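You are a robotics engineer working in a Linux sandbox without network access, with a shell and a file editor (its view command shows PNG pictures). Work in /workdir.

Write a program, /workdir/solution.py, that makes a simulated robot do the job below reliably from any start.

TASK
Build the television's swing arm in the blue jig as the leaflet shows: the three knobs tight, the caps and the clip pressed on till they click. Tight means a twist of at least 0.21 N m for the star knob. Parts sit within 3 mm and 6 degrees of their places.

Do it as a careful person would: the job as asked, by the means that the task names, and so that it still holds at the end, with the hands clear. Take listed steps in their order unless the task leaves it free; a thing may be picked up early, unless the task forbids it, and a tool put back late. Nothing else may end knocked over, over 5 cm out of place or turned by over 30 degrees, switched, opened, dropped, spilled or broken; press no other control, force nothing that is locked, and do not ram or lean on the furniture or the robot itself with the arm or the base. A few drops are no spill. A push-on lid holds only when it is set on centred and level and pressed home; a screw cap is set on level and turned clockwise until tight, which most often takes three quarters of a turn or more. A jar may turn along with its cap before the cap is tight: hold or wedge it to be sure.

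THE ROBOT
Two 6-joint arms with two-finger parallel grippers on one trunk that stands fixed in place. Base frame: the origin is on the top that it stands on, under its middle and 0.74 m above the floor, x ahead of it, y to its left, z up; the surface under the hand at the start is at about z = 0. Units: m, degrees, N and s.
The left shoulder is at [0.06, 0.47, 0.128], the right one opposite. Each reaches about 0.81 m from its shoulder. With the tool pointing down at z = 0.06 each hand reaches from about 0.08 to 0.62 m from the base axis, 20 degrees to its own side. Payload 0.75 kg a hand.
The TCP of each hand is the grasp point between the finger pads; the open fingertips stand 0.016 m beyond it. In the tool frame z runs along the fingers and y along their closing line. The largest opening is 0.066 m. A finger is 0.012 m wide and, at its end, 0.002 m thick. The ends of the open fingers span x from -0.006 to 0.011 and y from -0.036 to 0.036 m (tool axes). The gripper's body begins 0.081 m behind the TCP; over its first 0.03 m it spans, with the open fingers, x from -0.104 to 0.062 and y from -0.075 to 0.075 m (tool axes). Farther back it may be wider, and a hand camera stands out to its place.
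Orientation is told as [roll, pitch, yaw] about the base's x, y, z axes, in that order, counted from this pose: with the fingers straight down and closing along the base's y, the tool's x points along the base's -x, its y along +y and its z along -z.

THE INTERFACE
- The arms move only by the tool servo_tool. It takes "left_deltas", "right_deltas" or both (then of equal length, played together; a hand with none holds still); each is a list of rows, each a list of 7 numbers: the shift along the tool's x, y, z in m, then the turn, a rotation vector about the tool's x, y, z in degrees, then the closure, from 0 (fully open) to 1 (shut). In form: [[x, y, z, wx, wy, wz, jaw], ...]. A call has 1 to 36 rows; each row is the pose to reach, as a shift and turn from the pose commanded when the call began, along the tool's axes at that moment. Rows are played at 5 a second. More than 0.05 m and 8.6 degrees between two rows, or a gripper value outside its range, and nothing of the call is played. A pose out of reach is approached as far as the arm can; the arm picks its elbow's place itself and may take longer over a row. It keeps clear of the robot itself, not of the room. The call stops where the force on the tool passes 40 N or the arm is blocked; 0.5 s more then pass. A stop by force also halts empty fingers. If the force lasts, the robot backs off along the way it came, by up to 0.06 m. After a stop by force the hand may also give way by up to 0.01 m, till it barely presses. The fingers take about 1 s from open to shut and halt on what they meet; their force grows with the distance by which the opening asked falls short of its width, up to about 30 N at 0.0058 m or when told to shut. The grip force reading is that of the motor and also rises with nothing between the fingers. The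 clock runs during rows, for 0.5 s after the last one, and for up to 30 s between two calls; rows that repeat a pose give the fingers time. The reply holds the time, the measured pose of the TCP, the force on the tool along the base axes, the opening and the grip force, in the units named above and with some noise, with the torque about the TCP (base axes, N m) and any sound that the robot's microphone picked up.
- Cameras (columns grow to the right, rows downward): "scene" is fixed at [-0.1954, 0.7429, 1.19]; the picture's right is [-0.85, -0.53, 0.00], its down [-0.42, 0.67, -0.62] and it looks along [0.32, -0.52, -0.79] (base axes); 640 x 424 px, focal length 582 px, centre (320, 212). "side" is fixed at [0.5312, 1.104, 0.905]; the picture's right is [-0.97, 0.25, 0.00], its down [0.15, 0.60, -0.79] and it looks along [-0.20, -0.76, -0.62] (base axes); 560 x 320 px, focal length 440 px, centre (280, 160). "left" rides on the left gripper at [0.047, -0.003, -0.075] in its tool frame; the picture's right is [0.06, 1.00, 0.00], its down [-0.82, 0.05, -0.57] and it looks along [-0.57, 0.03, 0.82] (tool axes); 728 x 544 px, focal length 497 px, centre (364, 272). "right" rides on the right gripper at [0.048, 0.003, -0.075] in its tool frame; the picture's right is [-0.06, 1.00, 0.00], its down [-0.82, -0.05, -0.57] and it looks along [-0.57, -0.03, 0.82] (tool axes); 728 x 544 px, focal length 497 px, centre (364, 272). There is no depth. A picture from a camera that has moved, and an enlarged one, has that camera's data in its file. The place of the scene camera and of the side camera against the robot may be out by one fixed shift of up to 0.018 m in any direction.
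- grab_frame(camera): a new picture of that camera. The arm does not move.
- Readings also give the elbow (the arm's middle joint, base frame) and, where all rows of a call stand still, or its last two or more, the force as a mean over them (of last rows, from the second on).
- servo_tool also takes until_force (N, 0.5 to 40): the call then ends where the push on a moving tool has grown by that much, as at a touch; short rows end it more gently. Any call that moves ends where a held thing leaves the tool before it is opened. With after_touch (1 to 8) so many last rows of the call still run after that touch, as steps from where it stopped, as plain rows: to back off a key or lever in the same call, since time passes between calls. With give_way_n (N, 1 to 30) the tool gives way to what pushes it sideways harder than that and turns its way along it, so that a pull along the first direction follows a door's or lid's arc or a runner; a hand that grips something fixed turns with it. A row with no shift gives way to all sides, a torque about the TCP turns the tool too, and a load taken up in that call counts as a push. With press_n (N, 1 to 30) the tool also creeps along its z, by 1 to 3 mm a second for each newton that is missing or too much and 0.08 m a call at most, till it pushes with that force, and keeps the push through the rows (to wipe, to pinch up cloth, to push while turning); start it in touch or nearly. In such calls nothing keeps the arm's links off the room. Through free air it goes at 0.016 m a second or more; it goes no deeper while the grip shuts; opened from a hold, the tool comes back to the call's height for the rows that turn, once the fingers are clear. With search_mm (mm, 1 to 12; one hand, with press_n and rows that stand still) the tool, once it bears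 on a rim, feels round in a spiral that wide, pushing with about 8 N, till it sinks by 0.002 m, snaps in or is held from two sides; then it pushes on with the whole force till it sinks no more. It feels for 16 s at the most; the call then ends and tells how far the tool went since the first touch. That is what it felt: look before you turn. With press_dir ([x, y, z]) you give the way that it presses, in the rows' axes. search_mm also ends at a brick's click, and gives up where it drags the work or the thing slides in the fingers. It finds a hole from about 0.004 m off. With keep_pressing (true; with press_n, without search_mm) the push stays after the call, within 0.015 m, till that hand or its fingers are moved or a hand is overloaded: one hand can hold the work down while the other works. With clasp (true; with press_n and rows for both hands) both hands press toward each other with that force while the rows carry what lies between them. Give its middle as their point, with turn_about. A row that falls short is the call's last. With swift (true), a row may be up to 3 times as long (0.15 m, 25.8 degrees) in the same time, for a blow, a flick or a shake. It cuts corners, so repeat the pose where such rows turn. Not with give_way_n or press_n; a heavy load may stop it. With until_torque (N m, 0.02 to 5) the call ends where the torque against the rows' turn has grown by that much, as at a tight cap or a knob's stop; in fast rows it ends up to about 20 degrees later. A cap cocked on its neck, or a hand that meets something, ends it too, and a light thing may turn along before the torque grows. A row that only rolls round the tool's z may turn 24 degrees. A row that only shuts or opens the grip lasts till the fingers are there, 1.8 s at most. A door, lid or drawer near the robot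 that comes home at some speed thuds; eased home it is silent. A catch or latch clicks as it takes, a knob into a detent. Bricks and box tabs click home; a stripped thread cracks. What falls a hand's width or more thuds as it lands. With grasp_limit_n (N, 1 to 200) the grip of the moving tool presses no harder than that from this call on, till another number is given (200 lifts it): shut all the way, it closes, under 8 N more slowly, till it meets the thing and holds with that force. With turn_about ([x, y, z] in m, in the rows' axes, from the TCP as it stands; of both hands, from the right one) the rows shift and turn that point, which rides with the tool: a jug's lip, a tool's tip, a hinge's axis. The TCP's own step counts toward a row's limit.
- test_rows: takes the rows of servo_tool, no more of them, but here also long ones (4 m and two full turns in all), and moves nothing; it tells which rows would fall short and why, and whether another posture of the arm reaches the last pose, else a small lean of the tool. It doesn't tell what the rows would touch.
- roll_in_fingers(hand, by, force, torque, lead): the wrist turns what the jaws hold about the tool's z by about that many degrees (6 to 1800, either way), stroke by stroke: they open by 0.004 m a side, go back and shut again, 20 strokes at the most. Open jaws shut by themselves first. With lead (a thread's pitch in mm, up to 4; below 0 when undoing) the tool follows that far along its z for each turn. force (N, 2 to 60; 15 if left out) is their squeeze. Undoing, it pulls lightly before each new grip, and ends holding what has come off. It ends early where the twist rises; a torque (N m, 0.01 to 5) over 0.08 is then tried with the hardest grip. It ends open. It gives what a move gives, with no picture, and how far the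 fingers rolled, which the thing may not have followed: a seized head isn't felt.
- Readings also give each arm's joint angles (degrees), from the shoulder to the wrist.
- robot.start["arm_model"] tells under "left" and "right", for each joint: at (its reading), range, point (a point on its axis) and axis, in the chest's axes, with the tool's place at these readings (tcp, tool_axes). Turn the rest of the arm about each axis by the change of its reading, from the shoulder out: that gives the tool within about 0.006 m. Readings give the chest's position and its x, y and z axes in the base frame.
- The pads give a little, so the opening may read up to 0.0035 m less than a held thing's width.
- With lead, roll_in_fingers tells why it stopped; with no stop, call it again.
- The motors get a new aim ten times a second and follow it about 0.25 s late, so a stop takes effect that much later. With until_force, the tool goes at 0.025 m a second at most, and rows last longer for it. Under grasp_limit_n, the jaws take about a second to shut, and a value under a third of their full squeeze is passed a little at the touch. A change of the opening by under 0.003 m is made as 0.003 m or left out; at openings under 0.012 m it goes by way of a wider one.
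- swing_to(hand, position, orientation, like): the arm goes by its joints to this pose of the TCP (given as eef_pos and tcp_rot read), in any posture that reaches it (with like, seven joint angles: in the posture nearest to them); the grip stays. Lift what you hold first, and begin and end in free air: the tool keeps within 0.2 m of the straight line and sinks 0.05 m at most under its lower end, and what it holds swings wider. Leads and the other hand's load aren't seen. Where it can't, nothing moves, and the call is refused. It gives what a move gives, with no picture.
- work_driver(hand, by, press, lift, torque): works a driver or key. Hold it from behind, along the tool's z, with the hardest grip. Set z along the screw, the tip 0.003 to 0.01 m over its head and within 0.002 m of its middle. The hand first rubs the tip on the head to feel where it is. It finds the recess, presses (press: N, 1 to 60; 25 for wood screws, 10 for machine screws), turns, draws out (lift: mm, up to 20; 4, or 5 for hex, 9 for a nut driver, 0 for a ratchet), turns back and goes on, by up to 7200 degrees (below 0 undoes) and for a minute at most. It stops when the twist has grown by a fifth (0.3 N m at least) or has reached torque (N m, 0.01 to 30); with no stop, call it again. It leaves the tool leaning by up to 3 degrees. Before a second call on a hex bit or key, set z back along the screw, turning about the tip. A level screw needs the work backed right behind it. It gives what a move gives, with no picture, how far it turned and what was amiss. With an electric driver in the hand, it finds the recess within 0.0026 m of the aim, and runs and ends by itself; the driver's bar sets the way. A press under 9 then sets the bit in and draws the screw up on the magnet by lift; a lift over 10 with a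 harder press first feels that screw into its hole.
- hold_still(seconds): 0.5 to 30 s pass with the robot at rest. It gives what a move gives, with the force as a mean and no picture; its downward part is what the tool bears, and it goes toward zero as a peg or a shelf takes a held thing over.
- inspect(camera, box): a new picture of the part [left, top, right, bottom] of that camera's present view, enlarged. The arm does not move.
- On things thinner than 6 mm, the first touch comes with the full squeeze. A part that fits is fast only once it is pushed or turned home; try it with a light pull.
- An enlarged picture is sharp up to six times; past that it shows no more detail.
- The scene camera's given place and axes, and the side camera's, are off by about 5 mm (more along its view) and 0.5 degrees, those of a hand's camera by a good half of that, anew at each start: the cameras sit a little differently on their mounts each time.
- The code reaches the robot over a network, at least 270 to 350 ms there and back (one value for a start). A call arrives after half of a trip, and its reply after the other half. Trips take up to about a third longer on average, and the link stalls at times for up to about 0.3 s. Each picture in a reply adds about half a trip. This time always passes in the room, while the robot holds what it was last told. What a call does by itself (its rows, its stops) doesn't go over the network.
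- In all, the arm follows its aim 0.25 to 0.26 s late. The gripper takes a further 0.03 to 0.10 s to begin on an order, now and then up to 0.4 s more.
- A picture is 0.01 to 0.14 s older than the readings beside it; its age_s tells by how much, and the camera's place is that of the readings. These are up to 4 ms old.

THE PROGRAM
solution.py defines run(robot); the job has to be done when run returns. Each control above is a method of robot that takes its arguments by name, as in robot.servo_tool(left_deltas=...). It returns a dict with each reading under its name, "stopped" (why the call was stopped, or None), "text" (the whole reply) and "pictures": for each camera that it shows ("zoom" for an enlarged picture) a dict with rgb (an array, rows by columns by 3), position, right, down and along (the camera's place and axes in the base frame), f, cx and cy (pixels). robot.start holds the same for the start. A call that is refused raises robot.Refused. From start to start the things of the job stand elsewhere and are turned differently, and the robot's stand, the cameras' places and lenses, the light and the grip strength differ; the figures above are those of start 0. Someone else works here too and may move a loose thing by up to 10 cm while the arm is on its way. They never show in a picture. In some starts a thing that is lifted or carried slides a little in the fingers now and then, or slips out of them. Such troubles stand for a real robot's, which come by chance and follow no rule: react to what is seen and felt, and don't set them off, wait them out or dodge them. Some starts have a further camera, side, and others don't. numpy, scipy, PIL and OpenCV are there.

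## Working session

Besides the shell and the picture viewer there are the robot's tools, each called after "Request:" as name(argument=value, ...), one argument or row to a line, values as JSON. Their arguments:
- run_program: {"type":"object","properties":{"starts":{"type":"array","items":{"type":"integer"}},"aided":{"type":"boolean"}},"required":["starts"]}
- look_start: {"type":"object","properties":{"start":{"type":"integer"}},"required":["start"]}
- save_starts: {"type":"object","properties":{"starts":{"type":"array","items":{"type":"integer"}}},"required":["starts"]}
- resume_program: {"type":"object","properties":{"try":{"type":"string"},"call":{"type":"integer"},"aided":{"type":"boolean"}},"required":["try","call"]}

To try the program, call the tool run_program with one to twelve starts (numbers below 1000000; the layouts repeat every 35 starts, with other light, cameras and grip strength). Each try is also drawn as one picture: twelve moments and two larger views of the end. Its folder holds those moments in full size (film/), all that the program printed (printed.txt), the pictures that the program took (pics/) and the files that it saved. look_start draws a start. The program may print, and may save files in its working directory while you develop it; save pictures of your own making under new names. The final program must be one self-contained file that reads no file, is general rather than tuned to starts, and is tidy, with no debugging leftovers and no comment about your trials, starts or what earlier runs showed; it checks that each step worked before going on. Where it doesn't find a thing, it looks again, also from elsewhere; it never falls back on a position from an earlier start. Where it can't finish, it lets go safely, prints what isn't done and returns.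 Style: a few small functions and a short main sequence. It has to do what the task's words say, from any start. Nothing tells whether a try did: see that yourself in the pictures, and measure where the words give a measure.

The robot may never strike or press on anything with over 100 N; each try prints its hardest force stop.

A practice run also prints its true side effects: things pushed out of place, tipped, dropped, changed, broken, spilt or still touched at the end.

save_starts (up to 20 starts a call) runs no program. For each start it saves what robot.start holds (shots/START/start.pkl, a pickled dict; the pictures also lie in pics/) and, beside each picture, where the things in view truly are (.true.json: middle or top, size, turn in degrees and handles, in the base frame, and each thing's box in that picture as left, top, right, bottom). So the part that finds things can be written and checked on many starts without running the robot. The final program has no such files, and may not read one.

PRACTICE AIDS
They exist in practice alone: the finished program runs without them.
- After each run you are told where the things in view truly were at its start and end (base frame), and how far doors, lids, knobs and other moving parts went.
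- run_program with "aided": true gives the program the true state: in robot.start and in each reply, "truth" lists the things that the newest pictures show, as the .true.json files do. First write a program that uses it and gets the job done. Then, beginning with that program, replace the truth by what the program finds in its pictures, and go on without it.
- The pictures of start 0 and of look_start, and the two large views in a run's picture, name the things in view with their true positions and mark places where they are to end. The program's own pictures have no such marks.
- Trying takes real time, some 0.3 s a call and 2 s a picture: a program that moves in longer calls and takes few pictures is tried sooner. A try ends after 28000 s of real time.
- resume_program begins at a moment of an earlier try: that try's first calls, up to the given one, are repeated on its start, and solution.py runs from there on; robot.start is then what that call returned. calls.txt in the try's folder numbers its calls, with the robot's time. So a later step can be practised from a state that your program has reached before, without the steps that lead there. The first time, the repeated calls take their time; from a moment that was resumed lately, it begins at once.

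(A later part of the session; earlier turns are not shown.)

```bash
cd /workdir && cat dev/build.sh && wc -l src/* && cat src/80_build*
```

```text
#!/bin/bash
# build.sh [extra files...]  -> solution.py (debug) ; build.sh final -> stripped
cd /workdir
if [ "$1" = final ]; then cat src/*.py | grep -v '#D$' > solution.py; else cat src/*.py dev/debug.py "$@" > solution.py; fi
python3 -c "import runpy;runpy.run_path('solution.py')"
  104 src/10_geom.py
  140 src/20_shape.py
  162 src/25_parts.py
  179 src/30_vision.py
  247 src/40_hand.py
   87 src/50_calibrate.py
  169 src/55_search.py
  248 src/60_cell.py
  161 src/70_handle.py
  376 src/80_build.py
 1873 total
# ---------------------------------------------------------------- building

Job = collections.namedtuple("Job", "name base seat rise edge proud scope", defaults=[.06])
LINKS, SNAPPING = ("long arm", "short arm", "swivel head"), ("cap", "clip")
BARE_SEATS = {  # These seats have much the outline of their parts. Bare, they show a colour at this radius and height.
    "nylon washer": ("black", 10, 2), "steel washer": ("brown", 7.5, -1), "plate": ("red", 9, 4)}
TIGHT = .36  # The twist as read, with the wrist's friction in it.


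def jobs():
    """The leaflet's steps. Each part has a seat on an earlier one. Counted from the seat, it clears its post at rise,
    meets the close fit at edge, and stands proud until it is fastened. What lies within scope shows where the seat is."""
    for base, link in zip(("jig", *LINKS), LINKS):
        seat = NEXT_SEAT.get(base, FIRST_SEAT)
        names, levels = ("nylon washer", "bush", link, "steel washer", "knob"), np.cumsum([0, WASHER, FLANGE, LINK, WASHER])
        for name, level, edge, proud in zip(names, levels, (30, 30, 27, POST, POST), (0, 0, 0, 0, 7.5)):
            yield Job(name, base, seat @ at(z=level), *np.array([POST - level, edge - level, proud]) * MM)
    yield Job("plate", "swivel head", STUDS, .016, .016, 0)
    for y in (STUD_GAP, -STUD_GAP):
        yield Job("cap", "swivel head", STUDS @ at(0, y, TAB + 2), .009, .009, .003, .036)
    yield Job("clip", "long arm", CLIP_SEAT, .013, .013, .003, .075)


def headroom(job):
    """The height over the seat at which the part passes its post freely. The fingertips reach below a washer."""
    return job.rise + (.023 if "washer" in job.name else .018)


def look_at_seat(cell, step, job, attempt):
    """A picture from where the seat shows well, above and beside the hand's pose there. Each attempt has its own place."""
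    hand, places = step.hand, []
    rings = ((.006, job.rise), (.012, job.rise), (.05 if job.scope > .07 else .018, 0))
    marks = carry(step.end, np.concatenate([circle(12) * radius + UP * height for radius, height in rings]))
    for x, y in itertools.product(range(-80, 81, 20), (-33, -18, 0, 18, 33)):
        pose, halfway, above = (step.end @ at(x * k, y * k, headroom(job) / MM) @ inv(hand.held) for k in (1, .5, 0))
        screens = [Thing(job.name, pose @ hand.held)] * bool(hand.part) + cell.built
        ease = min(hand.leeway(pose) / 4, cell.clearance(hand, pose) / .004, cell.clearance(hand, halfway) / .004, 1)
        ease -= max(min(hand.joints_for(above)[2], 50) - hand.joints_for(pose)[2], 0) / 25  # A stretched arm sags as it draws in.
        places.append((pose, screened(hand.preview(pose), screens).shows(marks).mean() + ease - np.hypot(x, y) / 250))
    LOG('vantage', [(*(inv(step.end) @ p @ hand.held / MM)[:2, 3].round().astype(int).tolist(), round(float(s), 2)) for p, s in sorted(places, key=second)[::-1][attempt:attempt + 1]])  #D
    cell.travel(hand, hand.nearest(leading(places, attempt + 1)[-1]))
    return cell.look(hand, step.thing)


def sight_seat(cell, step, job, view):
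    """Where the picture shows the seat to be, going by its base and by what has been put on that."""
    work, parts = Shape(), cell.built[cell.built.index(named(cell.built, job.base)):] + [step.thing] * (not step.hand.part)
    for thing in parts:
        work.join(thing.shape, thing.pose)
    work.crop(step.end[:3, 3], job.scope)
    move, score = best_fit([screened(view, cell.others(*parts))], work, np.eye(4), (2, 2, .3, .3, .3, 1.5), shift(*step.end[:3, 3]))
    SHOW('work' if step.hand.part else 'stack', view, [(work, move)], score, g6(step.end, move @ step.end))  #D
    return move @ step.end if score > .3 else step.end


def check_grip(cell, step):
    """Makes sure that the part has not slid too far in the fingers to be brought to its seat."""
    hand, tool = step.hand, step.end @ inv(step.hand.held)
    leeway, room = min(hand.leeway(tool), hand.leeway(shift(z=.03) @ tool)), cell.clearance(hand, shift(z=.005) @ tool)
    LOG('  tool', leeway, lean_of(tool), room)  #D
    if leeway < -3.5 or room < -.003 - cell.leniency or lean_of(tool) > GRIPS[step.thing.name][3] + 10:
        raise Trouble(f"the {step.thing.name} sits askew in the fingers")


def tip_up(cell, step):
    """Tips the plate up in the fingers against the end of the head, if the wrist needs that to reach."""
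    hand = step.hand
    tipped = PAD @ turn(y=min(lean_of(step.end @ inv(hand.held)) - 17, 20)) @ inv(PAD) @ hand.held
    now, then = (hand.leeway(step.end @ at(z=34) @ inv(held)) for held in (hand.held, tipped))
    if now < min(10, then - 4):
        LOG('tip up', now, then)  #D
        cell.travel(hand, step.end @ at(28, 0, 22) @ inv(tipped))
        for out in (-4, 12):
            hand.glide(step.end @ at(out, 0, 22) @ inv(tipped), out > 0)
        hand.held = tipped


def line_up(cell, step, job, attempt):
    """Brings the part over its post by a look from beside it, and wiggles it on. Gives the seat's pose as seen."""
    hand, spare = step.hand, headroom(job) - job.edge - 2 * MM
    if job.name == "plate":
        tip_up(cell, step)
    check_grip(cell, step)
    view = look_at_seat(cell, step, job, attempt)
    if not sight_held(hand, view):
        raise Trouble(f"the {job.name} does not show in the fingers")
    check_grip(cell, step)
    seat = sight_seat(cell, step, job, view)
    tool = shift(z=job.edge + MM) @ seat @ inv(hand.held)
    hand.glide(hand.pose_at(hand.raised(tool, tool[2, 3] + spare + .014)))  # The arm sags as it draws in.
    if not hand.descend(tool, (spare, spare / 2 + .002, .005), MM):
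        raise Trouble(f"the {job.name} is held up above its post")
    hand.wiggle(gap(seat, step.thing.pose)[2] - job.edge + .005)
    LOG('wiggled', g6(seat, step.thing.pose) - (0, 0, job.edge / MM, 0, 0, 0))  #D
    return seat


def is_over(thing, job, seat):
    """Whether the part is about in line with its post."""
    beside, tilt = norm(gap(seat, thing.pose)[:2]), lean_of(thing.pose @ DOWN)
    return beside < (.0022 if job.name == "clip" else .004) and tilt < (35 if "washer" in job.name else 18)


def is_on(thing, job, seat):
    """Whether the part is at least half way down the close fit."""
    lowest = -.003 if "washer" in job.name else -np.inf
    return is_over(thing, job, seat) and lowest < gap(seat, thing.pose)[2] < (job.edge + job.proud + MM) / 2


def feel_down(hand, job, seat, stalled):
    """Lets the part sink along its post, feeling for the way if it has caught. Light parts tip under a firm push."""
    height, search = gap(seat, hand.part.pose)[2], {"search_mm": 4}
    if job.name in NEXT_SEAT:
        hand.lower(height + .003, 10)
        hand.press(22, **search if stalled or height > job.edge - .0015 else {})
    elif height > job.proud + MM:
        hand.press(2, min(2 + (height - job.proud) / .004, 7), **search if stalled else {})
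    LOG('down', 'search' * bool(stalled), g6(seat, hand.part.pose))  #D


def set_on(cell, step, job, seat):
    """Gets the held part so far down its post that it will drop home. Gives the seat's pose as last seen."""
    hand, thing = step.hand, step.thing
    for attempt in range(4):
        if not is_on(thing, job, seat) or job.name == "clip":  # Nothing guides the clip along the arm.
            seat = line_up(cell, step, job, attempt)
        heights, stalls = [gap(seat, thing.pose)[2]], [False]
        while len(heights) < 6:
            feel_down(hand, job, seat, stalls[-1])
            sight_held(hand, cell.look(hand, thing))
            LOG('DOWN', job.name, g6(seat, thing.pose))  #D
            heights.append(gap(seat, thing.pose)[2])
            stalls.append(heights[-2] - heights[-1] < .002)
            drops = is_on(thing, job, seat) and job.name not in LINKS
            tips = "washer" in job.name and (heights[-1] > job.rise - .004 or lean_of(thing.pose @ DOWN) > 10)
            if stalls[-1] and (drops or tips or stalls[-2]) or heights[-1] < job.proud + .005 or not is_over(thing, job, seat):
                break
        if is_on(thing, job, seat):
            return seat
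        hand.wiggle(min(heights[-1] - job.edge, 0) - .003)
    raise Trouble(f"the {job.name} does not go on")


def screw_down(hand, seat):
    """Turns the knob down in strokes that end on a lobe's pitch. Tells whether it has come tight."""
    hand.part = None
    for stroke in range(14):
        hand.set_jaws(opening_for("knob", .014))
        hand.roll(-60 * ((hand.aim[5] + 160) // 60), 23)
        if not stroke or gap(seat, hand.pose @ TIP)[2] < .0025:
            hand.glide(shift(z=.012) @ hand.pose)
        hand.dip(seat[2, 3] + TIP[2, 3] + max(.007, .012 - stroke * MM))
        if hand.set_jaws(0) < .022:
            break
        if hand.roll(155 - hand.aim[5], until_torque=.25)["stopped"]:
            for _ in range(10):
                hand.roll(3, 2)
                LOG('  twist', hand.twist, hand.joints[5])  #D
                if hand.twist > TIGHT:
                    hand.roll(-2)
                    return True
        LOG('  stroke', hand.twist, g6(seat, hand.pose @ at(z=15.5))[:3], hand.width)  #D
    return False


def mount(cell, step, job, seat):
    """Gets the part onto its seat, screws it down if it is a knob, and lets go. Tells whether all that seemed to work."""
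    hand, thing = step.hand, step.thing
    try:
        if not hand.part:
            cell.travel(hand, thing.pose @ step.grip @ shift(z=-HOVER))
            seize(hand, thing, step.grip)
        seat = set_on(cell, step, job, seat)
        worked = job.name != "knob" or screw_down(hand, seat)
    except Lost:
        LOG('slipped', g6(seat, thing.pose))  #D
        if norm(gap(seat, thing.pose)[:2]) > .015:
            raise
        worked = False
    leave(hand, thing)
    return worked


def is_bare(view, job, seat):
    colour, radius, height = BARE_SEATS[job.name]
    face = carry(seat, (circle(24) * radius + UP * height) * MM)
    face = face[view.shows(face + unit(view.pose[:3, 3] - face) * .005)]
    return view.has(colour, face).sum() > .5 * len(face) + 1


def fit_left(view, job, seat):
    """The pose at or near the seat in which the picture shows the part best, with a score."""
    shape = Shape().join(SHAPES["tab" if job.name == "plate" else job.name]).crop(0, .06)
    guesses = [shift(z=job.edge * share) @ seat for share in (0, .5, 1)]
    guesses += [slide(view, shape, guess, .03)[0] for guess in guesses if job.name == "clip"]
    fits = [best_fit([view], shape, guess, (.7, .7, 2, 3, 3, 15 if job.name == "knob" else 2), guess) for guess in guesses]
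    pose, score = max(fits, key=lambda fit: fit[1] - 8 * abs(gap(seat, fit[0])[2]))
    return pose, 0 if gap(seat, pose)[2] < -.0045 or job.name in BARE_SEATS and is_bare(view, job, seat) else score


def sight_left(cell, step, job):
    """Looks, if need be from several places, how the part lies that was let go at its post.
    Gives the seat's pose as seen, and whether the part is down on it."""
    thing, sightings = step.thing, []
    thing.move_to(step.end)
    for attempt in range(3):
        view = look_at_seat(cell, step, job, attempt)
        seat = sight_seat(cell, step, job, view)
        pose, score = fit_left(screened(view, cell.others(thing)), job, seat)
        SHOW('sits', view, [(thing.shape, pose)], score, g6(seat, pose))  #D
        TRUE(thing.name, thing.middle, carry(step.end, thing.shape.middle))  #D
        beside, height = norm(gap(seat, pose)[:2]), gap(seat, pose)[2] - job.proud * (job.name in SNAPPING)
        down = beside < .005 and height < .005 and lean_of(pose @ DOWN) < 12
        sightings += [(score + down, pose, seat, down)] * bool(score > .45)
        if score > .45 and down:
            break
    if not sightings:
        raise Lost(thing)
    _, pose, seat, down = max(sightings, key=first)
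    thing.move_to(pose)
    return seat, down


def press_on(cell, hand, thing, force):
    """Presses on the part with the shut fingers."""
    top = shift(*thing.pose[:3, 3] + UP * .018)
    tools = [top @ turn(z=yaw) @ turn(y=lean) @ DOWN @ inv(TIP) for yaw in range(0, 360, 10) for lean in range(-30, 31, 5)]
    hold = best_tool(cell, hand, thing, [(tool, -norm(gap(hand.pose, tool)) / 400 - lean_of(tool) / 30) for tool in tools], 0)
    hand.rise(max(top[2, 3] + .045 - hand.pose[2, 3], 0))
    if not hold or hand.set_jaws(0) > .005:
        raise Trouble(f"the {hand.side} hand cannot press on the {thing.name}")
    cell.travel(hand, shift(z=.03) @ hold.pose)
    if hand.descend(hold.pose, (.014, .004)):
        hand.press(force, 3)
    LOG('snaps', cell.heard("snap"), lean_of(hold.pose), g6(thing.pose, hand.pose @ TIP @ DOWN))  #D
    hand.rise(HOVER)


def press_home(cell, hand, thing):
    """Presses the part on till it clicks, and any earlier cap that may have popped off. Tells whether they all hold."""
    for force, part in itertools.product((21, 27, 30), [thing] + [cap for cap in cell.built if cap.name == thing.name]):
        if cell.heard("snap", "click") <= cell.heard("pop") and (part is thing or cell.heard("pop")):
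            press_on(cell, hand, part, force)
    return cell.heard("snap", "click") > cell.heard("pop")


def build_in(cell, step, job):
    """Mounts the part if it is held, and goes back to it until it is seen to be home."""
    thing, seat = step.thing, step.end
    for attempt in range(3):
        worked = (attempt or step.hand.part) and mount(cell, step, job, seat)
        if not worked and "washer" in job.name:  # It looks much like the face that it lies on, so the bench has to tell.
            if cell.find_again(thing):
                raise Trouble(f"the {job.name} has fallen off its post")
            cell.things.append(thing)
        seat, down = sight_left(cell, step, job)
        down = down or worked and "washer" in job.name
        if down and (press_home(cell, step.hand, thing) if job.name in SNAPPING else worked or job.name != "knob"):
            thing.move_to(levelled(thing.pose, step.end) if job.name == "knob" else step.end)
            cell.built.append(thing)
            SAVE(cell)  #D
            return
    raise Trouble(f"the {job.name} does not go home")


def advance(cell, job):
    """Makes one move toward the job: frees a hand, looks for the part, lays it down for a new grip or builds it in."""
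    for hand in cell.hands:
        if hand.part:
            let_go(cell, hand)
    goal, things = named(cell.built, job.base).pose @ job.seat, cell.loose(job.name)
    there = [thing for thing in things if norm(gap(goal, thing.pose)[:3] * (1, 1, .3)) < .015]
    if not things or len(cell.mishaps) == 4 and not there:
        cell.take_stock(cell.survey())
        raise Trouble(f"no {job.name} is in sight")
    for plate in cell.loose("plate"):
        if plate.pose[2, 0] > .3 and all(plate.touches(thing) for thing in things):
            return turn_over(cell, plate)
    step = next_step(cell, there or things, goal, headroom(job))
    step.hand.held = inv(step.grip)
    if there and step.final:
        step.hand.set_jaws(opening_for(job.name, TO_LEAVE))
    else:
        take(cell, step)
    if step.final:
        build_in(cell, step, job)
    else:
        lay_down(cell, step.hand, step.end)


def install(cell, job):
    """Works at the job until its part is built in, shunning the poses at which something has gone wrong."""
    count, lost, cell.mishaps = len(cell.built), None, []
    for hand in cell.hands:
        hand.sounds = ""
    for _ in range(24):
        try:
            if lost:
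                cell.find_again(lost)
            lost = None
            advance(cell, job)
        except Trouble as trouble:
            LOG('TROUBLE', trouble)  #D
            lost = trouble.thing if isinstance(trouble, Lost) else lost
            cell.mishaps.append(max(cell.hands, key=lambda hand: hand.away).pose)
            if len(cell.mishaps) > 8:
                raise
        if len(cell.built) > count:
            return
    raise Trouble(f"the {job.name} does not get to its place")


def fetch_out(cell, thing):
    """Lays the part in the open if the finished arm would shut it in."""
    later, planned = copy.copy(cell), list(cell.built)
    for job in jobs():
        planned.append(Thing(job.name, named(planned, job.base).pose @ job.seat))
    later.things = cell.furniture + planned
    if not holds(later, thing, thing.pose, KINDS[thing.name].period):
        later.things += cell.things
        try:
            step = next_step(cell, [thing], thing.pose, HOVER)
            take(cell, step)
            let_go(later, step.hand)
        except Trouble:
            clear_away(cell)
            cell.find_again(thing)


def square_up(cell):
    """Swivels the head back toward the middle of its rest, if the work on it has left it askew."""
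    plate, job = named(cell.built, "plate"), Job("plate", "swivel head", STUDS, .016, 0, 0, .035)
    step = next_step(cell, [plate], plate.pose, headroom(job))
    hand = step.hand
    hand.held = inv(step.grip)
    hand.set_jaws(OPEN)
    for allowed in (3, 3.5, 5.5):
        seen = sight_seat(cell, step, job, look_at_seat(cell, step, job, 0))
        askew = gap(plate.pose, seen)[5]
        LOG('askew', askew)  #D
        TRUE('swivel head', plate.middle); TRUE('short arm', plate.middle); TRUE('television', plate.middle)  #D
        if abs(askew) < allowed:
            return
        cell.travel(hand, seen @ at(z=30) @ step.grip)
        if hand.descend(seen @ at(z=-8) @ step.grip, (.02, .005), 2 * MM):
            hand.set_jaws(0)
            hand.roll(6 * np.sign(askew), 2)
            LOG('  twisted', hand.twist, hand.width, g6(seen, hand.pose @ hand.held))  #D
            hand.wiggle(0)
            hand.set_jaws(OPEN)
        hand.rise(HOVER)
    raise Trouble("the swivel head stays askew")


def clear_away(cell):
    """Lays down whatever is still held and takes both hands away from the work."""
    for hand in cell.hands * 3:
        with contextlib.suppress(Trouble):
            if hand.part:
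                let_go(cell, hand)
            cell.park(hand)


def run(robot):
    cell, todo = Cell(robot), list(jobs())
    try:
        cell.get_bearings()
        for clip in cell.loose("clip"):
            fetch_out(cell, clip)
        while todo:
            install(cell, todo[0])
            todo.pop(0)
        square_up(cell)
    except Trouble as trouble:
        print(f"Stopped because {trouble}. Not done:", *(job.name + "," for job in todo), "squaring the head.")
    clear_away(cell)
```

```bash
cd /workdir && cat src/40_hand.py | grep -v '#D$' && grep -n "Refused" src/*
```

```text
# ---------------------------------------------------------------- the arms

DOWN = turn(y=180)
TIP, PAD = at(4, 0, 15.5), at(2.5, 0, 10.5)
OPEN, HIGH = .066, .26
UPPER_ARM, FOREARM, WRIST = (.05955, .3), .3, .1997
JOINT_RANGE = np.array([[-140, -75, 22, -165, 12, -170], [140, 66, 160, 165, 122, 170]])
TRAIL = np.array([[.17, 1.5, .35, .2, .7, .15], [-.17, .1, -.55, -.2, .1, -.15]])  # turning back, turning on
JOINT_STEP = np.array([5., 3.5, 5., 8., 8., 8.])


def joint_range(joints):
    """The joints' ranges at this turn of the waist. The upper arm must not lean far out sideways, where a wall may be."""
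    least, most = JOINT_RANGE.astype(float)
    least[1] = -np.degrees(np.arcsin(.31 / max(abs(np.sin(np.radians(joints[0]))), .32)))
    return least, most


def forward(joints):
    """The tool's pose from the shoulder."""
    waist, shoulder, elbow, roll, bend, twist = joints
    return (turn(z=waist) @ turn(y=shoulder) @ shift(UPPER_ARM[0], 0, UPPER_ARM[1]) @ turn(y=elbow - 90)
            @ shift(FOREARM) @ turn(x=roll) @ turn(y=bend) @ turn(x=twist) @ shift(WRIST) @ turn(y=90))


def inverse(pose):
    """The joint angles for a tool pose from the shoulder; out of reach, the elbow comes out straight."""
    wrist = pose[:3, 3] - WRIST * pose[:3, 2]
    upper, crank, span = np.hypot(*UPPER_ARM), np.arctan2(*UPPER_ARM), norm(wrist)
    spread = np.arccos(np.clip([(upper ** 2 + span ** 2 - FOREARM ** 2) / (2 * upper * span),
                                (upper ** 2 + FOREARM ** 2 - span ** 2) / (2 * upper * FOREARM)], -1, 1))
    waist, shoulder, elbow = np.degrees([np.arctan2(wrist[1], wrist[0]),
                                         np.arctan2(norm(wrist[:2]), wrist[2]) - spread[0] - crank,
                                         np.pi - spread[1] + crank])
    rest = turn(y=90 - shoulder - elbow) @ turn(z=-waist) @ pose
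    return np.r_[waist, shoulder, elbow, np.degrees([np.arctan2(rest[1, 2], -rest[2, 2]),
                                                     np.arccos(np.clip(rest[0, 2], -1, 1)),
                                                     np.arctan2(rest[0, 1], -rest[0, 0])])]


class Hand:
    """One arm. Poses are true ones: the readings put right by the arm's flaws."""

    def __init__(self, robot, side):
        self.robot, self.side = robot, side
        self.shoulder = np.add(robot.start["chest position"], robot.start["arm_model"][side]["point"][1])
        self.flaws, self.cast = np.zeros(12), np.ones(3)
        self.home = shift(.3, self.shoulder[1] * .95, HIGH) @ DOWN
        self.part = self.held = self.gripped = None
        self.opening, self.sounds = OPEN, ""
        self.note(robot.start)
        self.aim = self.joints - (0, 0, 0, 0, .4, 0)
        self.first_view = View(robot.grab_frame(camera=side)["pictures"][side])
        self.eye = self.mount = inv(self.pose_read(robot.start)) @ self.first_view.pose

    def pose_read(self, reply):
        pose = shift(*reply[self.side + "_eef_pos"])
        pose[:3, :3] = Rotation.from_euler("xyz", reply[self.side + "_tcp_rot"], degrees=True).as_matrix()
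        return pose @ DOWN

    def note(self, reply):
        self.joints, self.width = inverse(shift(*-self.shoulder) @ self.pose_read(reply)), reply[self.side + "_width"]
        self.force, self.twist = np.array(reply[self.side + "_ft_force"]), reply[self.side + "_moment"][2]
        self.sounds += reply["text"].partition("heard:")[2].partition("\n")[0]
        return reply

    def pose_at(self, joints):
        return shift(*(self.shoulder + self.flaws[6:9] * MM)) @ forward(joints + self.flaws[:6])

    def joints_for(self, pose):
        return inverse(shift(*-(self.shoulder + self.flaws[6:9] * MM)) @ pose) - self.flaws[:6]

    @property
    def pose(self):
        return self.pose_at(self.joints)

    @property
    def away(self):
        return norm(gap(self.pose, self.home)[:3]) > .05

    def oddness(self):
        """The flaws, and the error that they leave at rest, in units of what is usual."""
        rest = inverse(shift(.3, 0, .08) @ DOWN)
        error = (forward(rest + self.flaws[:6]) - forward(rest))[:3, 3] / MM + self.flaws[6:9]
        return np.r_[self.flaws[:6] / (.7, .7, .7, 3, 3, 3), error / 4, self.flaws[9:] / .4]

    def leeway(self, pose):
        """The degrees left to the nearest joint limit at this pose; below zero it is out of reach."""
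        joints = self.joints_for(pose)
        least, most = joint_range(joints)
        return min((joints - least).min(), (most - joints).min())

    def nearest(self, pose):
        """What comes of the pose when the joints keep to their ranges."""
        joints = self.joints_for(pose)
        return self.pose_at(np.clip(joints, *joint_range(joints)))

    def raised(self, pose, height):
        """The joint angles that lift the pose to the height, drawn in and tipped as far as their ranges ask."""
        inward, start = unit((self.shoulder - pose[:3, 3]) * (1, 1, 0)), self.joints_for(pose)
        least, _, most = np.sort([*joint_range(start), start], 0)
        ways = (self.joints_for(shift(*(UP * max(height - pose[2, 3], 0) + inward * pull)) @ pose) for pull in np.arange(0, .2, .003))
        return np.clip(next((joints for joints in ways if joints[2] >= least[2]), start), least, most)

    def ascent(self, pose, height):
        """The joint angles of the way from the pose up to the height."""
        return [self.raised(pose, level) for level in (*np.arange(pose[2, 3], height - .005, .015), height)]

    def rise(self, depth):
        return self.follow(self.ascent(self.pose, self.pose[2, 3] + depth), .5)

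    def look(self):
        view = View(self.robot.grab_frame(camera=self.side)["pictures"][self.side])
        view.joints = self.joints = inverse(shift(*-self.shoulder) @ view.pose @ inv(self.mount))
        view.hand, view.fingers = self, finger_shape(self.width, .8)
        return self.placed(view)

    def preview(self, pose):
        """A view that tells what would be in sight with the hand at this pose."""
        view = copy.copy(self.first_view)
        view.joints, view.fingers = self.joints_for(pose), finger_shape(self.width, 3)
        return self.placed(view)

    def placed(self, view):
        """Gives a picture of this hand the camera pose that is now believed in."""
        tool = self.pose_at(view.joints)
        view.pose, view.screens = tool @ turn(*self.flaws[9:]) @ self.eye, [Thing("fingers", tool, view.fingers)]
        return view

    def play(self, aims, **options):
        """One call of servo_tool through these joint angles."""
        back = inv(forward(self.aim))
        rows = [[*gap(np.eye(4), back @ forward(aim)).tolist(), float(1 - self.opening / OPEN)] for aim in aims]
        try:
            reply = self.note(self.robot.servo_tool(**{self.side + "_deltas": rows}, **options))
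        except self.robot.Refused as refusal:
            raise Trouble(f"a move was refused ({refusal})") from refusal
        self.aim = self.joints if reply["stopped"] else aims[-1]
        if self.part:
            self.part.move_to(self.pose @ self.held)
            if "left the tool" in reply["text"] or self.width < self.gripped - .006:
                thing, self.part = self.part, None
                raise Lost(thing)
        return reply

    def line(self, start, goal):
        count = int(max(abs(gap(start, goal)) / ([.015] * 3 + [5] * 3))) + 1
        return [self.joints_for(nudged(start, gap(start, goal) * k / count)) for k in range(1, count + 1)]

    def rows_along(self, route, pace, trail):
        """Aims that lead through the route's joint angles, easing in and out, and ahead of the joints' friction."""
        route = np.array([self.joints, *route])
        leads = [self.aim - self.joints]
        for step in np.diff(route, axis=0):
            share = np.minimum(abs(step) / .3, 1)
            leads.append(leads[-1] * (1 - share) - share * np.where(step > 0, trail[1], trail[0]))
        aims = route + leads
        poses = [forward(aim) for aim in aims]
        steps = np.array([gap(a, b) for a, b in zip(poses, poses[1:])])
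        cost = np.c_[abs(np.diff(aims, axis=0)) / JOINT_STEP, norm(steps[:, :3], axis=1) / .042,
                     norm(steps[:, 3:], axis=1) / 7.8].max(1) + 1e-6
        ease = np.arange(int(cost.sum() / pace + min(2.9, 1 + cost.sum() / pace))) + 1
        speeds = np.minimum(np.minimum(ease, ease[::-1]), 2.5)
        marks = np.cumsum(speeds) / speeds.sum() * cost.sum()
        return np.array([np.interp(marks, np.r_[0, np.cumsum(cost)], column) for column in aims.T]).T, leads[-1]

    def follow(self, route, pace=1., free=True, tries=3):
        """Goes through the route; tells whether no stop came. A free move also shows where the aim truly lies."""
        trail = TRAIL.copy()
        trail[0, 1] += np.interp(norm(forward(route[-1])[:2, 3]), (.47, .55), (0, .3))
        aims, lead = self.rows_along(route, pace, trail)
        for row in range(0, len(aims), 21):
            stop = self.play(aims[row:row + 21])["stopped"]
            if stop:  # A stretched arm's friction can pass for a push.
                rest = route[np.argmin(norm(route - self.joints, axis=1)):]
                return tries > 1 and "force" in stop and self.joints[2] < 55 and self.follow(rest, pace * .7, free, tries - 1)
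        if free:
            trailing = np.isclose(-lead, trail, atol=.02).any(0) & (pace < .3)
            self.aim = np.where(trailing, self.joints + lead, np.clip(self.aim, *(self.joints - trail)))
        return True

    def swing(self, goal):
        """Goes to the pose by the joints."""
        if not any(self.follow(np.linspace(self.joints, self.joints_for(goal), 13)[1:], pace) for pace in (1, .5, .3)):
            raise Trouble(f"the {self.side} arm is held up")

    def glide(self, goal, free=True):
        """Goes straight and slowly to the pose."""
        if self.leeway(goal) < -4:
            raise Trouble(f"the {self.side} hand does not reach")
        return self.follow(self.line(self.pose, goal), .2, free)

    def nod(self, depth):
        """The turn of the shoulder that sinks the hand by the depth. It moves in jerks, so it does best alone."""
        return np.eye(6)[1] * np.degrees(depth / norm(self.pose[:2, 3] - self.shoulder[:2]))

    def dip(self, height):
        """Sinks to the height, if it is above it and bears on nothing; tells whether no stop came."""
        return all(self.pose[2, 3] < height + MM or self.force[2] > 13
                   or self.follow([self.joints + self.nod(self.pose[2, 3] - height)], .2) for _ in range(3))

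    def descend(self, goal, heights, allowed=1.5 * MM):
        """Comes down to the pose in stages, each of which makes up for the last one's miss; tells whether it got there."""
        top = shift(z=-heights[-1]) @ self.pose_at(self.joints_for(goal) - self.nod(heights[-1]))
        if not all(self.glide(shift(z=height) @ top) for height in heights):
            return False
        for growth in (1, 1.5):
            miss = gap(top, self.pose)
            if norm(miss[:2]) > allowed * growth and miss[2] > 2 * MM:
                self.glide(shift(*.3 * miss[:2], min(miss[2], heights[-1])) @ top)
        miss = gap(top, self.pose)
        return norm(miss[:2]) < allowed + 4 * MM and miss[2] < heights[-1] + .01 and self.dip(goal[2, 3])

    def wiggle(self, depth):
        """Sinks by the depth while the wrist makes small circles."""
        shares = np.linspace(0, 1, 31)[1:, None]
        aims = self.aim + shares * self.nod(depth)
        aims[:, 3:5] += np.tile(circle(5)[:, :2], (6, 1)) * np.degrees(.0028 / WRIST) * np.minimum(.4 + .7 * shares, 7 - 7 * shares)
        self.play(aims)

    def lower(self, depth, force):
        """Goes straight down by the depth, or until it bears with about that force."""
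        aims = [inverse(shift(z=-down) @ forward(self.aim)) for down in np.linspace(0, depth, int(abs(depth) / .004) + 2)]
        self.play(aims[1:], until_force=force)

    def press(self, force, seconds=2., **options):
        """Pushes straight down. A last small step ends in a stop, which takes the push off."""
        direction = -forward(self.aim)[2, :3]
        reply = self.play([self.aim] * int(5 * seconds), press_n=force, press_dir=direction.tolist(), **options)
        for _ in range(4):
            if not reply["stopped"]:
                reply = self.play([inverse(shift(z=-.003) @ forward(self.aim))], until_force=.5)

    def roll(self, angle, step=20., **options):
        """Turns the hand clockwise about its own axis. Gives the reply."""
        return self.play(np.linspace(self.aim, self.aim + (0, 0, 0, 0, 0, angle), int(abs(angle) / step) + 2)[1:], **options)

    def set_jaws(self, opening, **options):
        self.opening = min(max(opening, 0.), OPEN)
        self.play([self.aim], **options)
        return self.width


src/40_hand.py:136:        except self.robot.Refused as refusal:
```

```bash
cd /workdir && cat src/60_cell.py src/70_handle.py | grep -v '#D$'
```

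```text
# ---------------------------------------------------------------- moving among the things

@functools.lru_cache(16)
def gripper_points(opening):
    """Points on the hand, in the tool's frame, and the room that each of them needs."""
    fingers = [(x, side * (opening / 2 / MM + y), 15.5 - up) for side in (1, -1) for up in (*range(0, 60, 5), 66, 74, 82)
               for x in np.linspace(-2 - .37 * up, 9 + (.2 if up < 42 else .3) * up, 3 - up % 2) for y in (0, 1.6 + .45 * up)]
    body = [np.mgrid[-36:30:4j, -75:75:7j, -120:-81:3j], np.mgrid[35:62:2j, -24:24:3j, -110:-72:3j],
            np.mgrid[-108:-50:4j, -35:35:4j, -135:-92:3j], np.mgrid[-40:40:3j, -40:40:3j, -220:-150:3j]]
    points = np.concatenate([fingers] + [box.reshape(3, -1).T for box in body]) * MM
    return points, np.interp(TIP[2, 3] - points[:, 2], (0, .008, .02, .07, .25), (0, .0005, .0035, .0045, .015))


class Cell:
    """The two hands and all that is known of the things about them."""

    def __init__(self, robot):
        self.hands = [Hand(robot, side) for side in ("left", "right")]
        self.things = self.furniture = robot_parts(self.hands)
        self.built, self.mishaps, self.surveys = [], [], 0

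    def get_bearings(self):
        """Finds the cameras' places, the arms' flaws, the jig and all the things."""
        views = []
        while not self.built:
            try:
                views += self.survey()
                for hand in self.hands:
                    find_eye(hand, [view for view in views if view.hand is hand])
                jig = find_jig(self.hands, [view.hand.placed(view) for view in views])
                self.furniture = find_furniture(self.hands, views, jig)
                self.built = [self.furniture.pop(0)]
            except Trouble:
                if self.surveys > 3:
                    raise
        self.take_stock(views)

    def survey(self):
        """Pictures of the whole bench, each time from other angles."""
        views, self.surveys = [], self.surveys + 1
        self.park(*self.hands)
        for hand in self.hands:
            hand.opening = OPEN
            views += survey(hand, (-35, 0, 20, -20, 35)[self.surveys % 5])
            hand.swing(hand.home)
        return views

    def views_of(self, spot):
        """Pictures of a spot on the bench from up to three sides."""
        hand = min(self.hands, key=lambda hand: norm(spot - hand.shoulder))
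        points, needs = gripper_points(OPEN)
        goals = [shift(*spot[:2], .21) @ turn(z=yaw) @ shift(-back) @ DOWN for yaw in range(0, 360, 15) for back in (.13, .24)]
        goals = [goal for goal in goals if hand.leeway(goal) > 2 and norm(goal[:2, 3] - hand.shoulder[:2]) > .2
                 and self.room(carry(goal, points), needs) > .02 and abs(hand.joints_for(goal)[5]) < 130]
        goals.sort(key=lambda goal: hand.joints_for(goal)[5])
        views, hand.opening = [], OPEN
        for third in filter(len, np.array_split(goals, 3)):
            with contextlib.suppress(Trouble):
                self.travel(hand, min(third, key=lambda goal: round(norm(goal[:3, 3] - spot), 2)))
                views.append(hand.look())
        return views

    def take_stock(self, views):
        self.things = find_things(views, self.furniture + self.built)

    def find_again(self, thing):
        """Looks for a lost thing where it was last, and then all over; tells whether it has turned up.
        A washer may have gone with its board."""
        self.things = self.others(thing)
        count, views = len(self.loose(thing.name)), self.views_of(thing.middle)
        found = find_all(views, thing.name, self.things, 1, CLEAR - .07)
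        if found and not any(board.touches(thing) for board in self.loose("board")):
            self.things += found
        else:
            self.take_stock(views + self.survey())
        return len(self.loose(thing.name)) > count

    @property
    def leniency(self):
        """How much of the room that a hand needs it may do without: more, the less has worked so far."""
        return .0025 * min(1 + len(self.mishaps), 6)

    def heard(self, *words):
        return sum(hand.sounds.count(word) for hand in self.hands for word in words)

    def loose(self, name):
        return [thing for thing in self.others(*self.built) if thing.name == name]

    def others(self, *things):
        return [thing for thing in self.things if thing not in things]

    def room(self, points, needs, *ignored):
        """How far the points stay from the things, beyond what they need."""
        things, needs = self.others(*ignored), np.broadcast_to(needs, len(points))
        near = cdist([thing.middle for thing in things], points) < needs + [[thing.shape.radius + .03] for thing in things]
        return min([(things[k].distance(points[near[k]]) - needs[near[k]]).min() for k in np.flatnonzero(near.any(1))] + [.03])

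    def clearance(self, hand, pose):
        """The room that the hand and its load have at this pose."""
        points, needs = gripper_points(round(hand.width, 3))
        if hand.part:
            load = carry(hand.held, hand.part.shape.edges[::5, :3])
            points, needs = np.r_[points, load], np.r_[needs, 0 * load[:, 0]]
        return min(self.room(carry(pose, points), needs, hand.part), carry(pose, points)[:, 2].min())

    def route(self, hand, goal, height):
        """The joint angles of a way up to the height, across and down to the goal, with the room that it leaves."""
        up, down = (hand.ascent(pose, height) for pose in (hand.pose, goal))
        across = np.linspace(up[-1], down[-1], 25)
        room = min(self.clearance(hand, hand.pose_at(joints)) for joints in across)
        return [*up, *across[1:], *down[::-1], hand.joints_for(goal)], room

    def travel(self, hand, goal):
        """Takes the hand to the pose over whatever lies between, with the other hand out of the way."""
        if goal is not hand.home:
            self.park(*(other for other in self.hands if other is not hand))
        for height in np.arange(.085, HIGH + .001, .025):
            route, room = self.route(hand, goal, height)
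            if room > .018:
                break
        if room < 0 and goal is not hand.home and hand.away:
            self.park(hand)
            self.travel(hand, goal)
        elif not hand.follow(route, .8):
            raise Trouble(f"the {hand.side} arm is held up")

    def park(self, *hands):
        for hand in hands:
            if hand.away:
                self.travel(hand, hand.home)

    def look(self, hand, *wanted):
        """A picture in which all but the wanted things count as screens."""
        return screened(hand.look(), self.others(*wanted))


# ---------------------------------------------------------------- choosing grips

GRIPS = {  # where the pads go (mm), their turns about z, the width there, and the most lean when it is built in
    "nylon washer": ((0, 0, 4.2), (0,), 32, 11), "steel washer": ((0, 0, 4.2), (0,), 30, 11),
    "bush": ((0, 0, 14), (0,), 17.5, 31), "knob": ((0, 0, 9.5), (0,), 30, 1),
    "long arm": ((76, 0, 9), (0, 180), 23.5, 31), "short arm": ((60, 0, 9), (0, 180), 23.5, 31),
    "swivel head": ((0, 0, 9), (0, 180), 33.8, 31), "plate": ((-1, 0, 3), (0, 180), 56, 81),
    "cap": ((0, 0, 8), (0,), 14.5, 31), "clip": ((0, 0, -3), (0, 180), 30.8, 31),
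}
HOVER, TO_TAKE, TO_LEAVE, PINCH = .04, .016, .008, .042
Hold = collections.namedtuple("Hold", "worth pose")
Step = collections.namedtuple("Step", "worth thing hand grip start end final")


@functools.lru_cache(None)
def grips(name):
    """The poses of the tool in the part's frame."""
    spot, yaws, *_ = GRIPS[name]
    pad = at(z=PAD[2, 3] / MM) if name == "knob" else PAD
    tools = [at(*spot, yaw) @ turn(y=lean) @ DOWN @ inv(pad) for yaw in yaws for lean in range(-180, 180, 5)]
    points, needs = gripper_points(OPEN)
    return np.array([tool for tool in tools if (SHAPES[name].distance(carry(tool, points)) > needs * .6).all()])


def opening_for(name, spare):
    opening = GRIPS[name][2] * MM + spare
    return opening if opening < OPEN - .004 else OPEN


def lean_of(tools):
    return np.degrees(np.arccos(np.clip(-tools[..., 2, 2], -1, 1)))


def worth_of(cell, hand, tool, opening, thing, rise=HOVER):
    """How well the hand stands at this pose, from zero down, or None if it cannot come and go there."""
    ways = [tool, shift(z=rise) @ tool, tool @ shift(z=-min(rise, HOVER))]
    points, needs = gripper_points(opening)
    if hand.leeway(tool) < 0 or (carry(tool, points)[:, 2] - needs).min() < -.004:
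        return None
    leeway = min(map(hand.leeway, ways))
    room = cell.room(np.concatenate([carry(way, points) for way in ways]), np.tile(needs, 3), thing)
    worth = min(leeway / 12, 1) + min(room / .004, 1) - 2 - (lean_of(tool) / 40) ** 2 - .2 * (hand.joints_for(tool)[5] / 150) ** 2
    mishaps = sum(norm(tool[:3, 3] - pose[:3, 3]) < .07 and norm(tool[:3, :3] - pose[:3, :3]) < .3 for pose in cell.mishaps)
    return worth - .6 * mishaps if leeway > 0 and room > -cell.leniency else None


def best_tool(cell, hand, thing, tools, opening):
    """The best Hold among the tool poses, each of which comes with a worth of its own; None if none will do."""
    worths = [(worth_of(cell, hand, tool, opening, thing), own, tool) for tool, own in tools]
    return max((Hold(worth + own, tool) for worth, own, tool in worths if worth is not None), key=first, default=None)


def holds(cell, thing, pose, period, most_lean=66, rise=HOVER, spare=TO_TAKE):
    """The best Hold for each hand and grip that can take the thing at this pose and raise it."""
    found = {}
    for yaw in range(0, 360, period or 20):
        turned = pose @ turn(z=yaw)
        tools = turned @ grips(thing.name)
        for k, hand in itertools.product(np.flatnonzero((lean_of(tools) < most_lean) & (abs(tools[:, 2, 1]) < .4)), cell.hands):
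            worth = worth_of(cell, hand, tools[k], opening_for(thing.name, spare), thing, rise)
            if worth is not None and worth - 3 * abs(tools[k, 2, 1]) > found.get((hand, k), (-np.inf,))[0]:
                found[hand, k] = Hold(worth - 3 * abs(tools[k, 2, 1]), turned)
    return found


def rest_poses(cell, thing):
    """Poses in which the thing could be laid down for a new grip: between the arms, and where it is."""
    spots = sorted(np.mgrid[.11:.5:.02, -.24:.25:.03, 0:1].reshape(3, -1).T,
                   key=lambda spot: max(norm(spot - hand.shoulder) for hand in cell.hands))
    poses, used = [], []
    for spot in [thing.middle * (1, 1, 0), *spots]:
        if len(used) < 4 and all(norm(spot - other) > .05 for other in used) and cell.room(spot[None], .012, thing) > .025:
            ways = [shift(*spot) @ turn(z=yaw) @ lying(thing.name, tilt) for tilt in KINDS[thing.name].tilts[:1 + (thing.shape.radius < .03)]
                    for yaw in range(0, 360 if sum(tilt) % 180 else KINDS[thing.name].period or 1, 30)]
            ways = [pose for pose in ways if cell.room(carry(pose, thing.shape.edges[::4, :3]), 0, thing) > .012]
            poses, used = poses + ways, used + [spot] * bool(ways)
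    return poses


def next_step(cell, things, goal, rise):
    """The first step of the best way to get one of the things to the goal, if need be by laying it down between."""
    name, period = things[0].name, KINDS[things[0].name].period
    starts = [(thing, holds(cell, thing, thing.pose, period)) for thing in things]
    ahead = final = holds(cell, things[0], goal, {"knob": 0, "cap": 180}.get(name, period), GRIPS[name][3], rise, TO_LEAVE)
    if name == "plate":  # Its sheet must not hide the studs from the camera. It can be tipped up in the fingers.
        final = {(hand, k): hold for (hand, k), hold in final.items() if grips(name)[k, 1, 1] < 0}
        ahead = final = {(hand, k + 2): Hold(hold.worth - 1, hold.pose) for (hand, k), hold in final.items()} | final

    def best(starts):
        steps = [Step(hold.worth + ahead[way].worth, thing, way[0], grips(name)[way[1]], hold.pose, ahead[way].pose,
                      ahead[way] is final.get(way)) for thing, start in starts for way, hold in start.items() if way in ahead]
        return max(steps, key=first, default=None)

    step = best(starts)
    if things[0] not in cell.built and (step is None or step.worth < -1.3):
        start = max(starts, key=lambda start: max([hold.worth for hold in start[1].values()], default=-np.inf))
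        rests = [holds(cell, start[0], pose, period) for pose in rest_poses(cell, start[0])]
        ahead = dict(final)
        for rest in rests * 3:
            onward = max([hold.worth + ahead[way].worth for way, hold in rest.items() if way in ahead], default=-99) - 1
            ahead.update({way: Hold(hold.worth + onward, hold.pose) for way, hold in rest.items()
                          if hold.worth + onward > ahead.get(way, (-50,))[0]})
        step = max(filter(None, [step, best([start])]), key=first, default=None)
    if step is None:
        raise Trouble(f"no hand can bring the {name} to its place")
    return step


# ---------------------------------------------------------------- taking and leaving

def sight(cell, hand, thing, pose, grip):
    """Takes the hand to just behind the grip and looks whether, and exactly how, the thing lies there."""
    hand.opening = OPEN
    cell.travel(hand, pose @ grip @ shift(z=-HOVER))
    view = cell.look(hand, thing)
    seen, _ = max((slide(view, thing.shape, spun(thing.shape, pose, yaw), .012) for yaw in (0, -3, 3)), key=second)
    slack = (2, 2, .1 if thing.name in NEXT_SEAT else 2, .5, .5, 4)
    seen, _ = best_fit([view], thing.shape, seen, slack)
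    end_for_end, _ = best_fit([view], thing.shape, spun(thing.shape, seen, 180), slack)
    score, rival = (met_all_round(view, thing.shape, way) for way in (seen, end_for_end))
    if score < .4 or thing.name in NEXT_SEAT and score < rival - .1:
        raise Lost(thing)
    thing.move_to(seen)


def kept_above(tool, floor):
    """The tool's pose, raised if the fingertips would go more than a little below the floor."""
    return shift(z=max(0, floor - MM - carry(tool, gripper_points(0)[0])[:, 2].min())) @ tool


def seize(hand, thing, grip):
    """Comes down on the thing and grips it."""
    tool = kept_above(thing.pose @ grip, np.clip(carry(thing.pose, thing.shape.points)[:, 2].min(), -.003, 0))
    hand.opening = opening_for(thing.name, TO_TAKE)
    if not hand.descend(tool, (.02, .005), 2 * MM) or norm(gap(tool, hand.pose)[:3]) > .0065:
        raise Trouble(f"the {hand.side} hand does not get at the {thing.name}")
    hand.gripped = hand.set_jaws(0)
    if not -.005 < hand.width - opening_for(thing.name, 0) < (.012 if thing.name == "bush" and thing.pose[2, 2] < .5 else .004):
        hand.set_jaws(hand.width + TO_TAKE)
        raise Lost(thing)
    hand.part, hand.held = thing, inv(hand.pose) @ thing.pose
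    hand.held = shift(y=-carry(hand.held, np.array(GRIPS[thing.name][0]) * MM)[1]) @ hand.held


def take(cell, step):
    sight(cell, step.hand, step.thing, step.start, step.grip)
    seize(step.hand, step.thing, step.grip)
    step.hand.rise(HOVER)


def fit_slid(view, shape, guess, pads):
    """Fits a held part that may have slid between the pads. Gives its pose and a score."""
    fits = []
    for give in (1, 2.5, 5):
        if all(score < .5 for _, score in fits):
            pose, score = best_fit([view], shape, guess, (2 * give, .4, 2 * give, 1, 5 * give, 2), pads)
            fits.append((pose, score - .02 * (give - 1)))
    return max(fits, key=second)


def fit_swung(view, shape, guess, pads):
    """Fits a held washer, which may have swung round between the pads but cannot have slid far."""
    fits = []
    for tilts, give in (([0], 1), ([0, -36, 36, -72, 72], 2)):
        for tilt in tilts if all(score < .58 for _, score in fits) else []:
            pose, score = best_fit([view], shape, pads @ turn(y=tilt) @ inv(pads) @ guess, (2 * give, .4, 2 * give, 1, 5 * give, 2), pads)
            fits.append((pose, score - .12 * (give - 1) - 50 * max(norm(gap(guess, pose)[:3]) - .005, 0)))
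    return max(fits, key=second)


def sight_held(hand, view):
    """Measures how the part sits in the fingers, in which it may have slid. Tells whether it shows there."""
    guess, pads = hand.pose @ hand.held, hand.pose @ PAD
    pose, score = (fit_swung if "washer" in hand.part.name else fit_slid)(view, hand.part.shape, guess, pads)
    if hand.part.name == "plate" and abs((inv(pose @ SHEET_MIDDLE) @ view.pose)[0, 3]) < .025:
        pose[:3, 3] = guess[:3, 3]  # Seen edge-on, the sheet tells only its tilt.
        pose, score = best_fit([view], SHAPES["tab"], pose, (2, .4, 2, .3, .3, .3), pads)
    if score > .3:
        hand.held = inv(hand.pose) @ pose
        hand.part.move_to(pose)
    return score > .3


def leave(hand, thing):
    """Opens the fingers a little and rises."""
    hand.part = None
    thing.move_to(hand.pose @ hand.held)
    hand.set_jaws(max(opening_for(thing.name, TO_LEAVE), hand.width + TO_LEAVE))
    hand.rise(HOVER)


def lay_down(cell, hand, end):
    thing = hand.part
    cell.travel(hand, shift(z=HOVER) @ end @ inv(hand.held))
    sight_held(hand, cell.look(hand, thing))
    hand.descend(kept_above(shift(z=-MM) @ end @ inv(hand.held), 0), (.02, .006), 3 * MM)
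    leave(hand, thing)
    thing.move_to(end)


def let_go(cell, hand):
    """Lays down what the hand holds: as it usually lies if the hand can do that, and else about as it hangs."""
    thing, rests = hand.part, rest_poses(cell, hand.part)
    ends = [(pose @ turn(z=yaw), 0) for pose in rests for yaw in range(0, 360, KINDS[thing.name].period or 20)]
    hangs = [hand.pose @ turn(y=lean) @ hand.held for lean in (-30, 0, 30)]
    ends += [(shift(*carry(pose, thing.shape.middle)[:2]) @ turn(z=yaw) @ lying(thing.name, rotation_of(hang)), 2 * abs(hang[2, 2]) - 5)
             for pose in rests[::1 + len(rests) // 12] for hang in hangs for yaw in range(0, 360, 45)]
    hold = best_tool(cell, hand, thing, [(end @ inv(hand.held), own) for end, own in ends], opening_for(thing.name, TO_LEAVE))
    if hold:
        lay_down(cell, hand, hold.pose @ hand.held)
    else:
        cell.travel(hand, shift(z=-.1) @ hand.home)
        hand.lower(.14, 10)
        leave(hand, thing)


def plan_turn_over(cell, plate):
    """The best hand, grip and tool poses to pinch the plate by an edge and to set it down aslant, tab up."""
    rests = [(pose, max([hold.worth for hold in holds(cell, plate, pose, 360).values()], default=-99))
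             for pose in rest_poses(cell, plate)]
    plans = []
    for hand, (angle, half), side in itertools.product(cell.hands, ((0, 48), (180, 48), (90, 57), (-90, 57)), (90, -90)):
        hinge = SHEET_MIDDLE @ turn(x=angle) @ at(z=-half)
        pinches = {skew: hinge @ at(0, 0, 2 * half - 11) @ turn(y=skew) @ turn(z=side) @ DOWN @ inv(PAD) for skew in range(0, 51, 10)}
        starts = [(plate.pose @ pinch, -(skew / 25) ** 2) for skew, pinch in pinches.items()]
        ends = [(shift(z=.002) @ pose @ hinge @ turn(y=-slant) @ inv(hinge) @ pinches[0], worth - slant / 10)
                for pose, worth in rests for slant in (28, 36, 48)]
        start = best_tool(cell, hand, plate, starts, PINCH)
        end = start and best_tool(cell, hand, plate, ends, OPEN)
        if end:
            plans.append((start.worth + end.worth, hand, pinches[0], start.pose, end.pose))
    if not plans:
        raise Trouble("no hand can turn the plate over")
    return max(plans, key=first)[1:]


def turn_over(cell, plate):
    """Turns a plate over that lies on its tab."""
    hand, grip, start, end = plan_turn_over(cell, plate)
    hand.opening = PINCH
    cell.travel(hand, start @ shift(z=-HOVER))
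    for back in (.02, 0):
        hand.glide(start @ shift(z=-back))
    if hand.set_jaws(0) < MM:
        hand.set_jaws(PINCH)
        raise Lost(plate)
    hand.part, hand.held, hand.gripped = plate, inv(grip), 0
    hand.follow(hand.ascent(hand.pose, .13), .2)
    cell.travel(hand, shift(z=HOVER) @ end)
    hand.descend(end, (.02, .006), 4 * MM)
    hand.part = None
    hand.set_jaws(OPEN)
    hand.glide(hand.pose @ shift(z=-HOVER))
    cell.find_again(plate)
```

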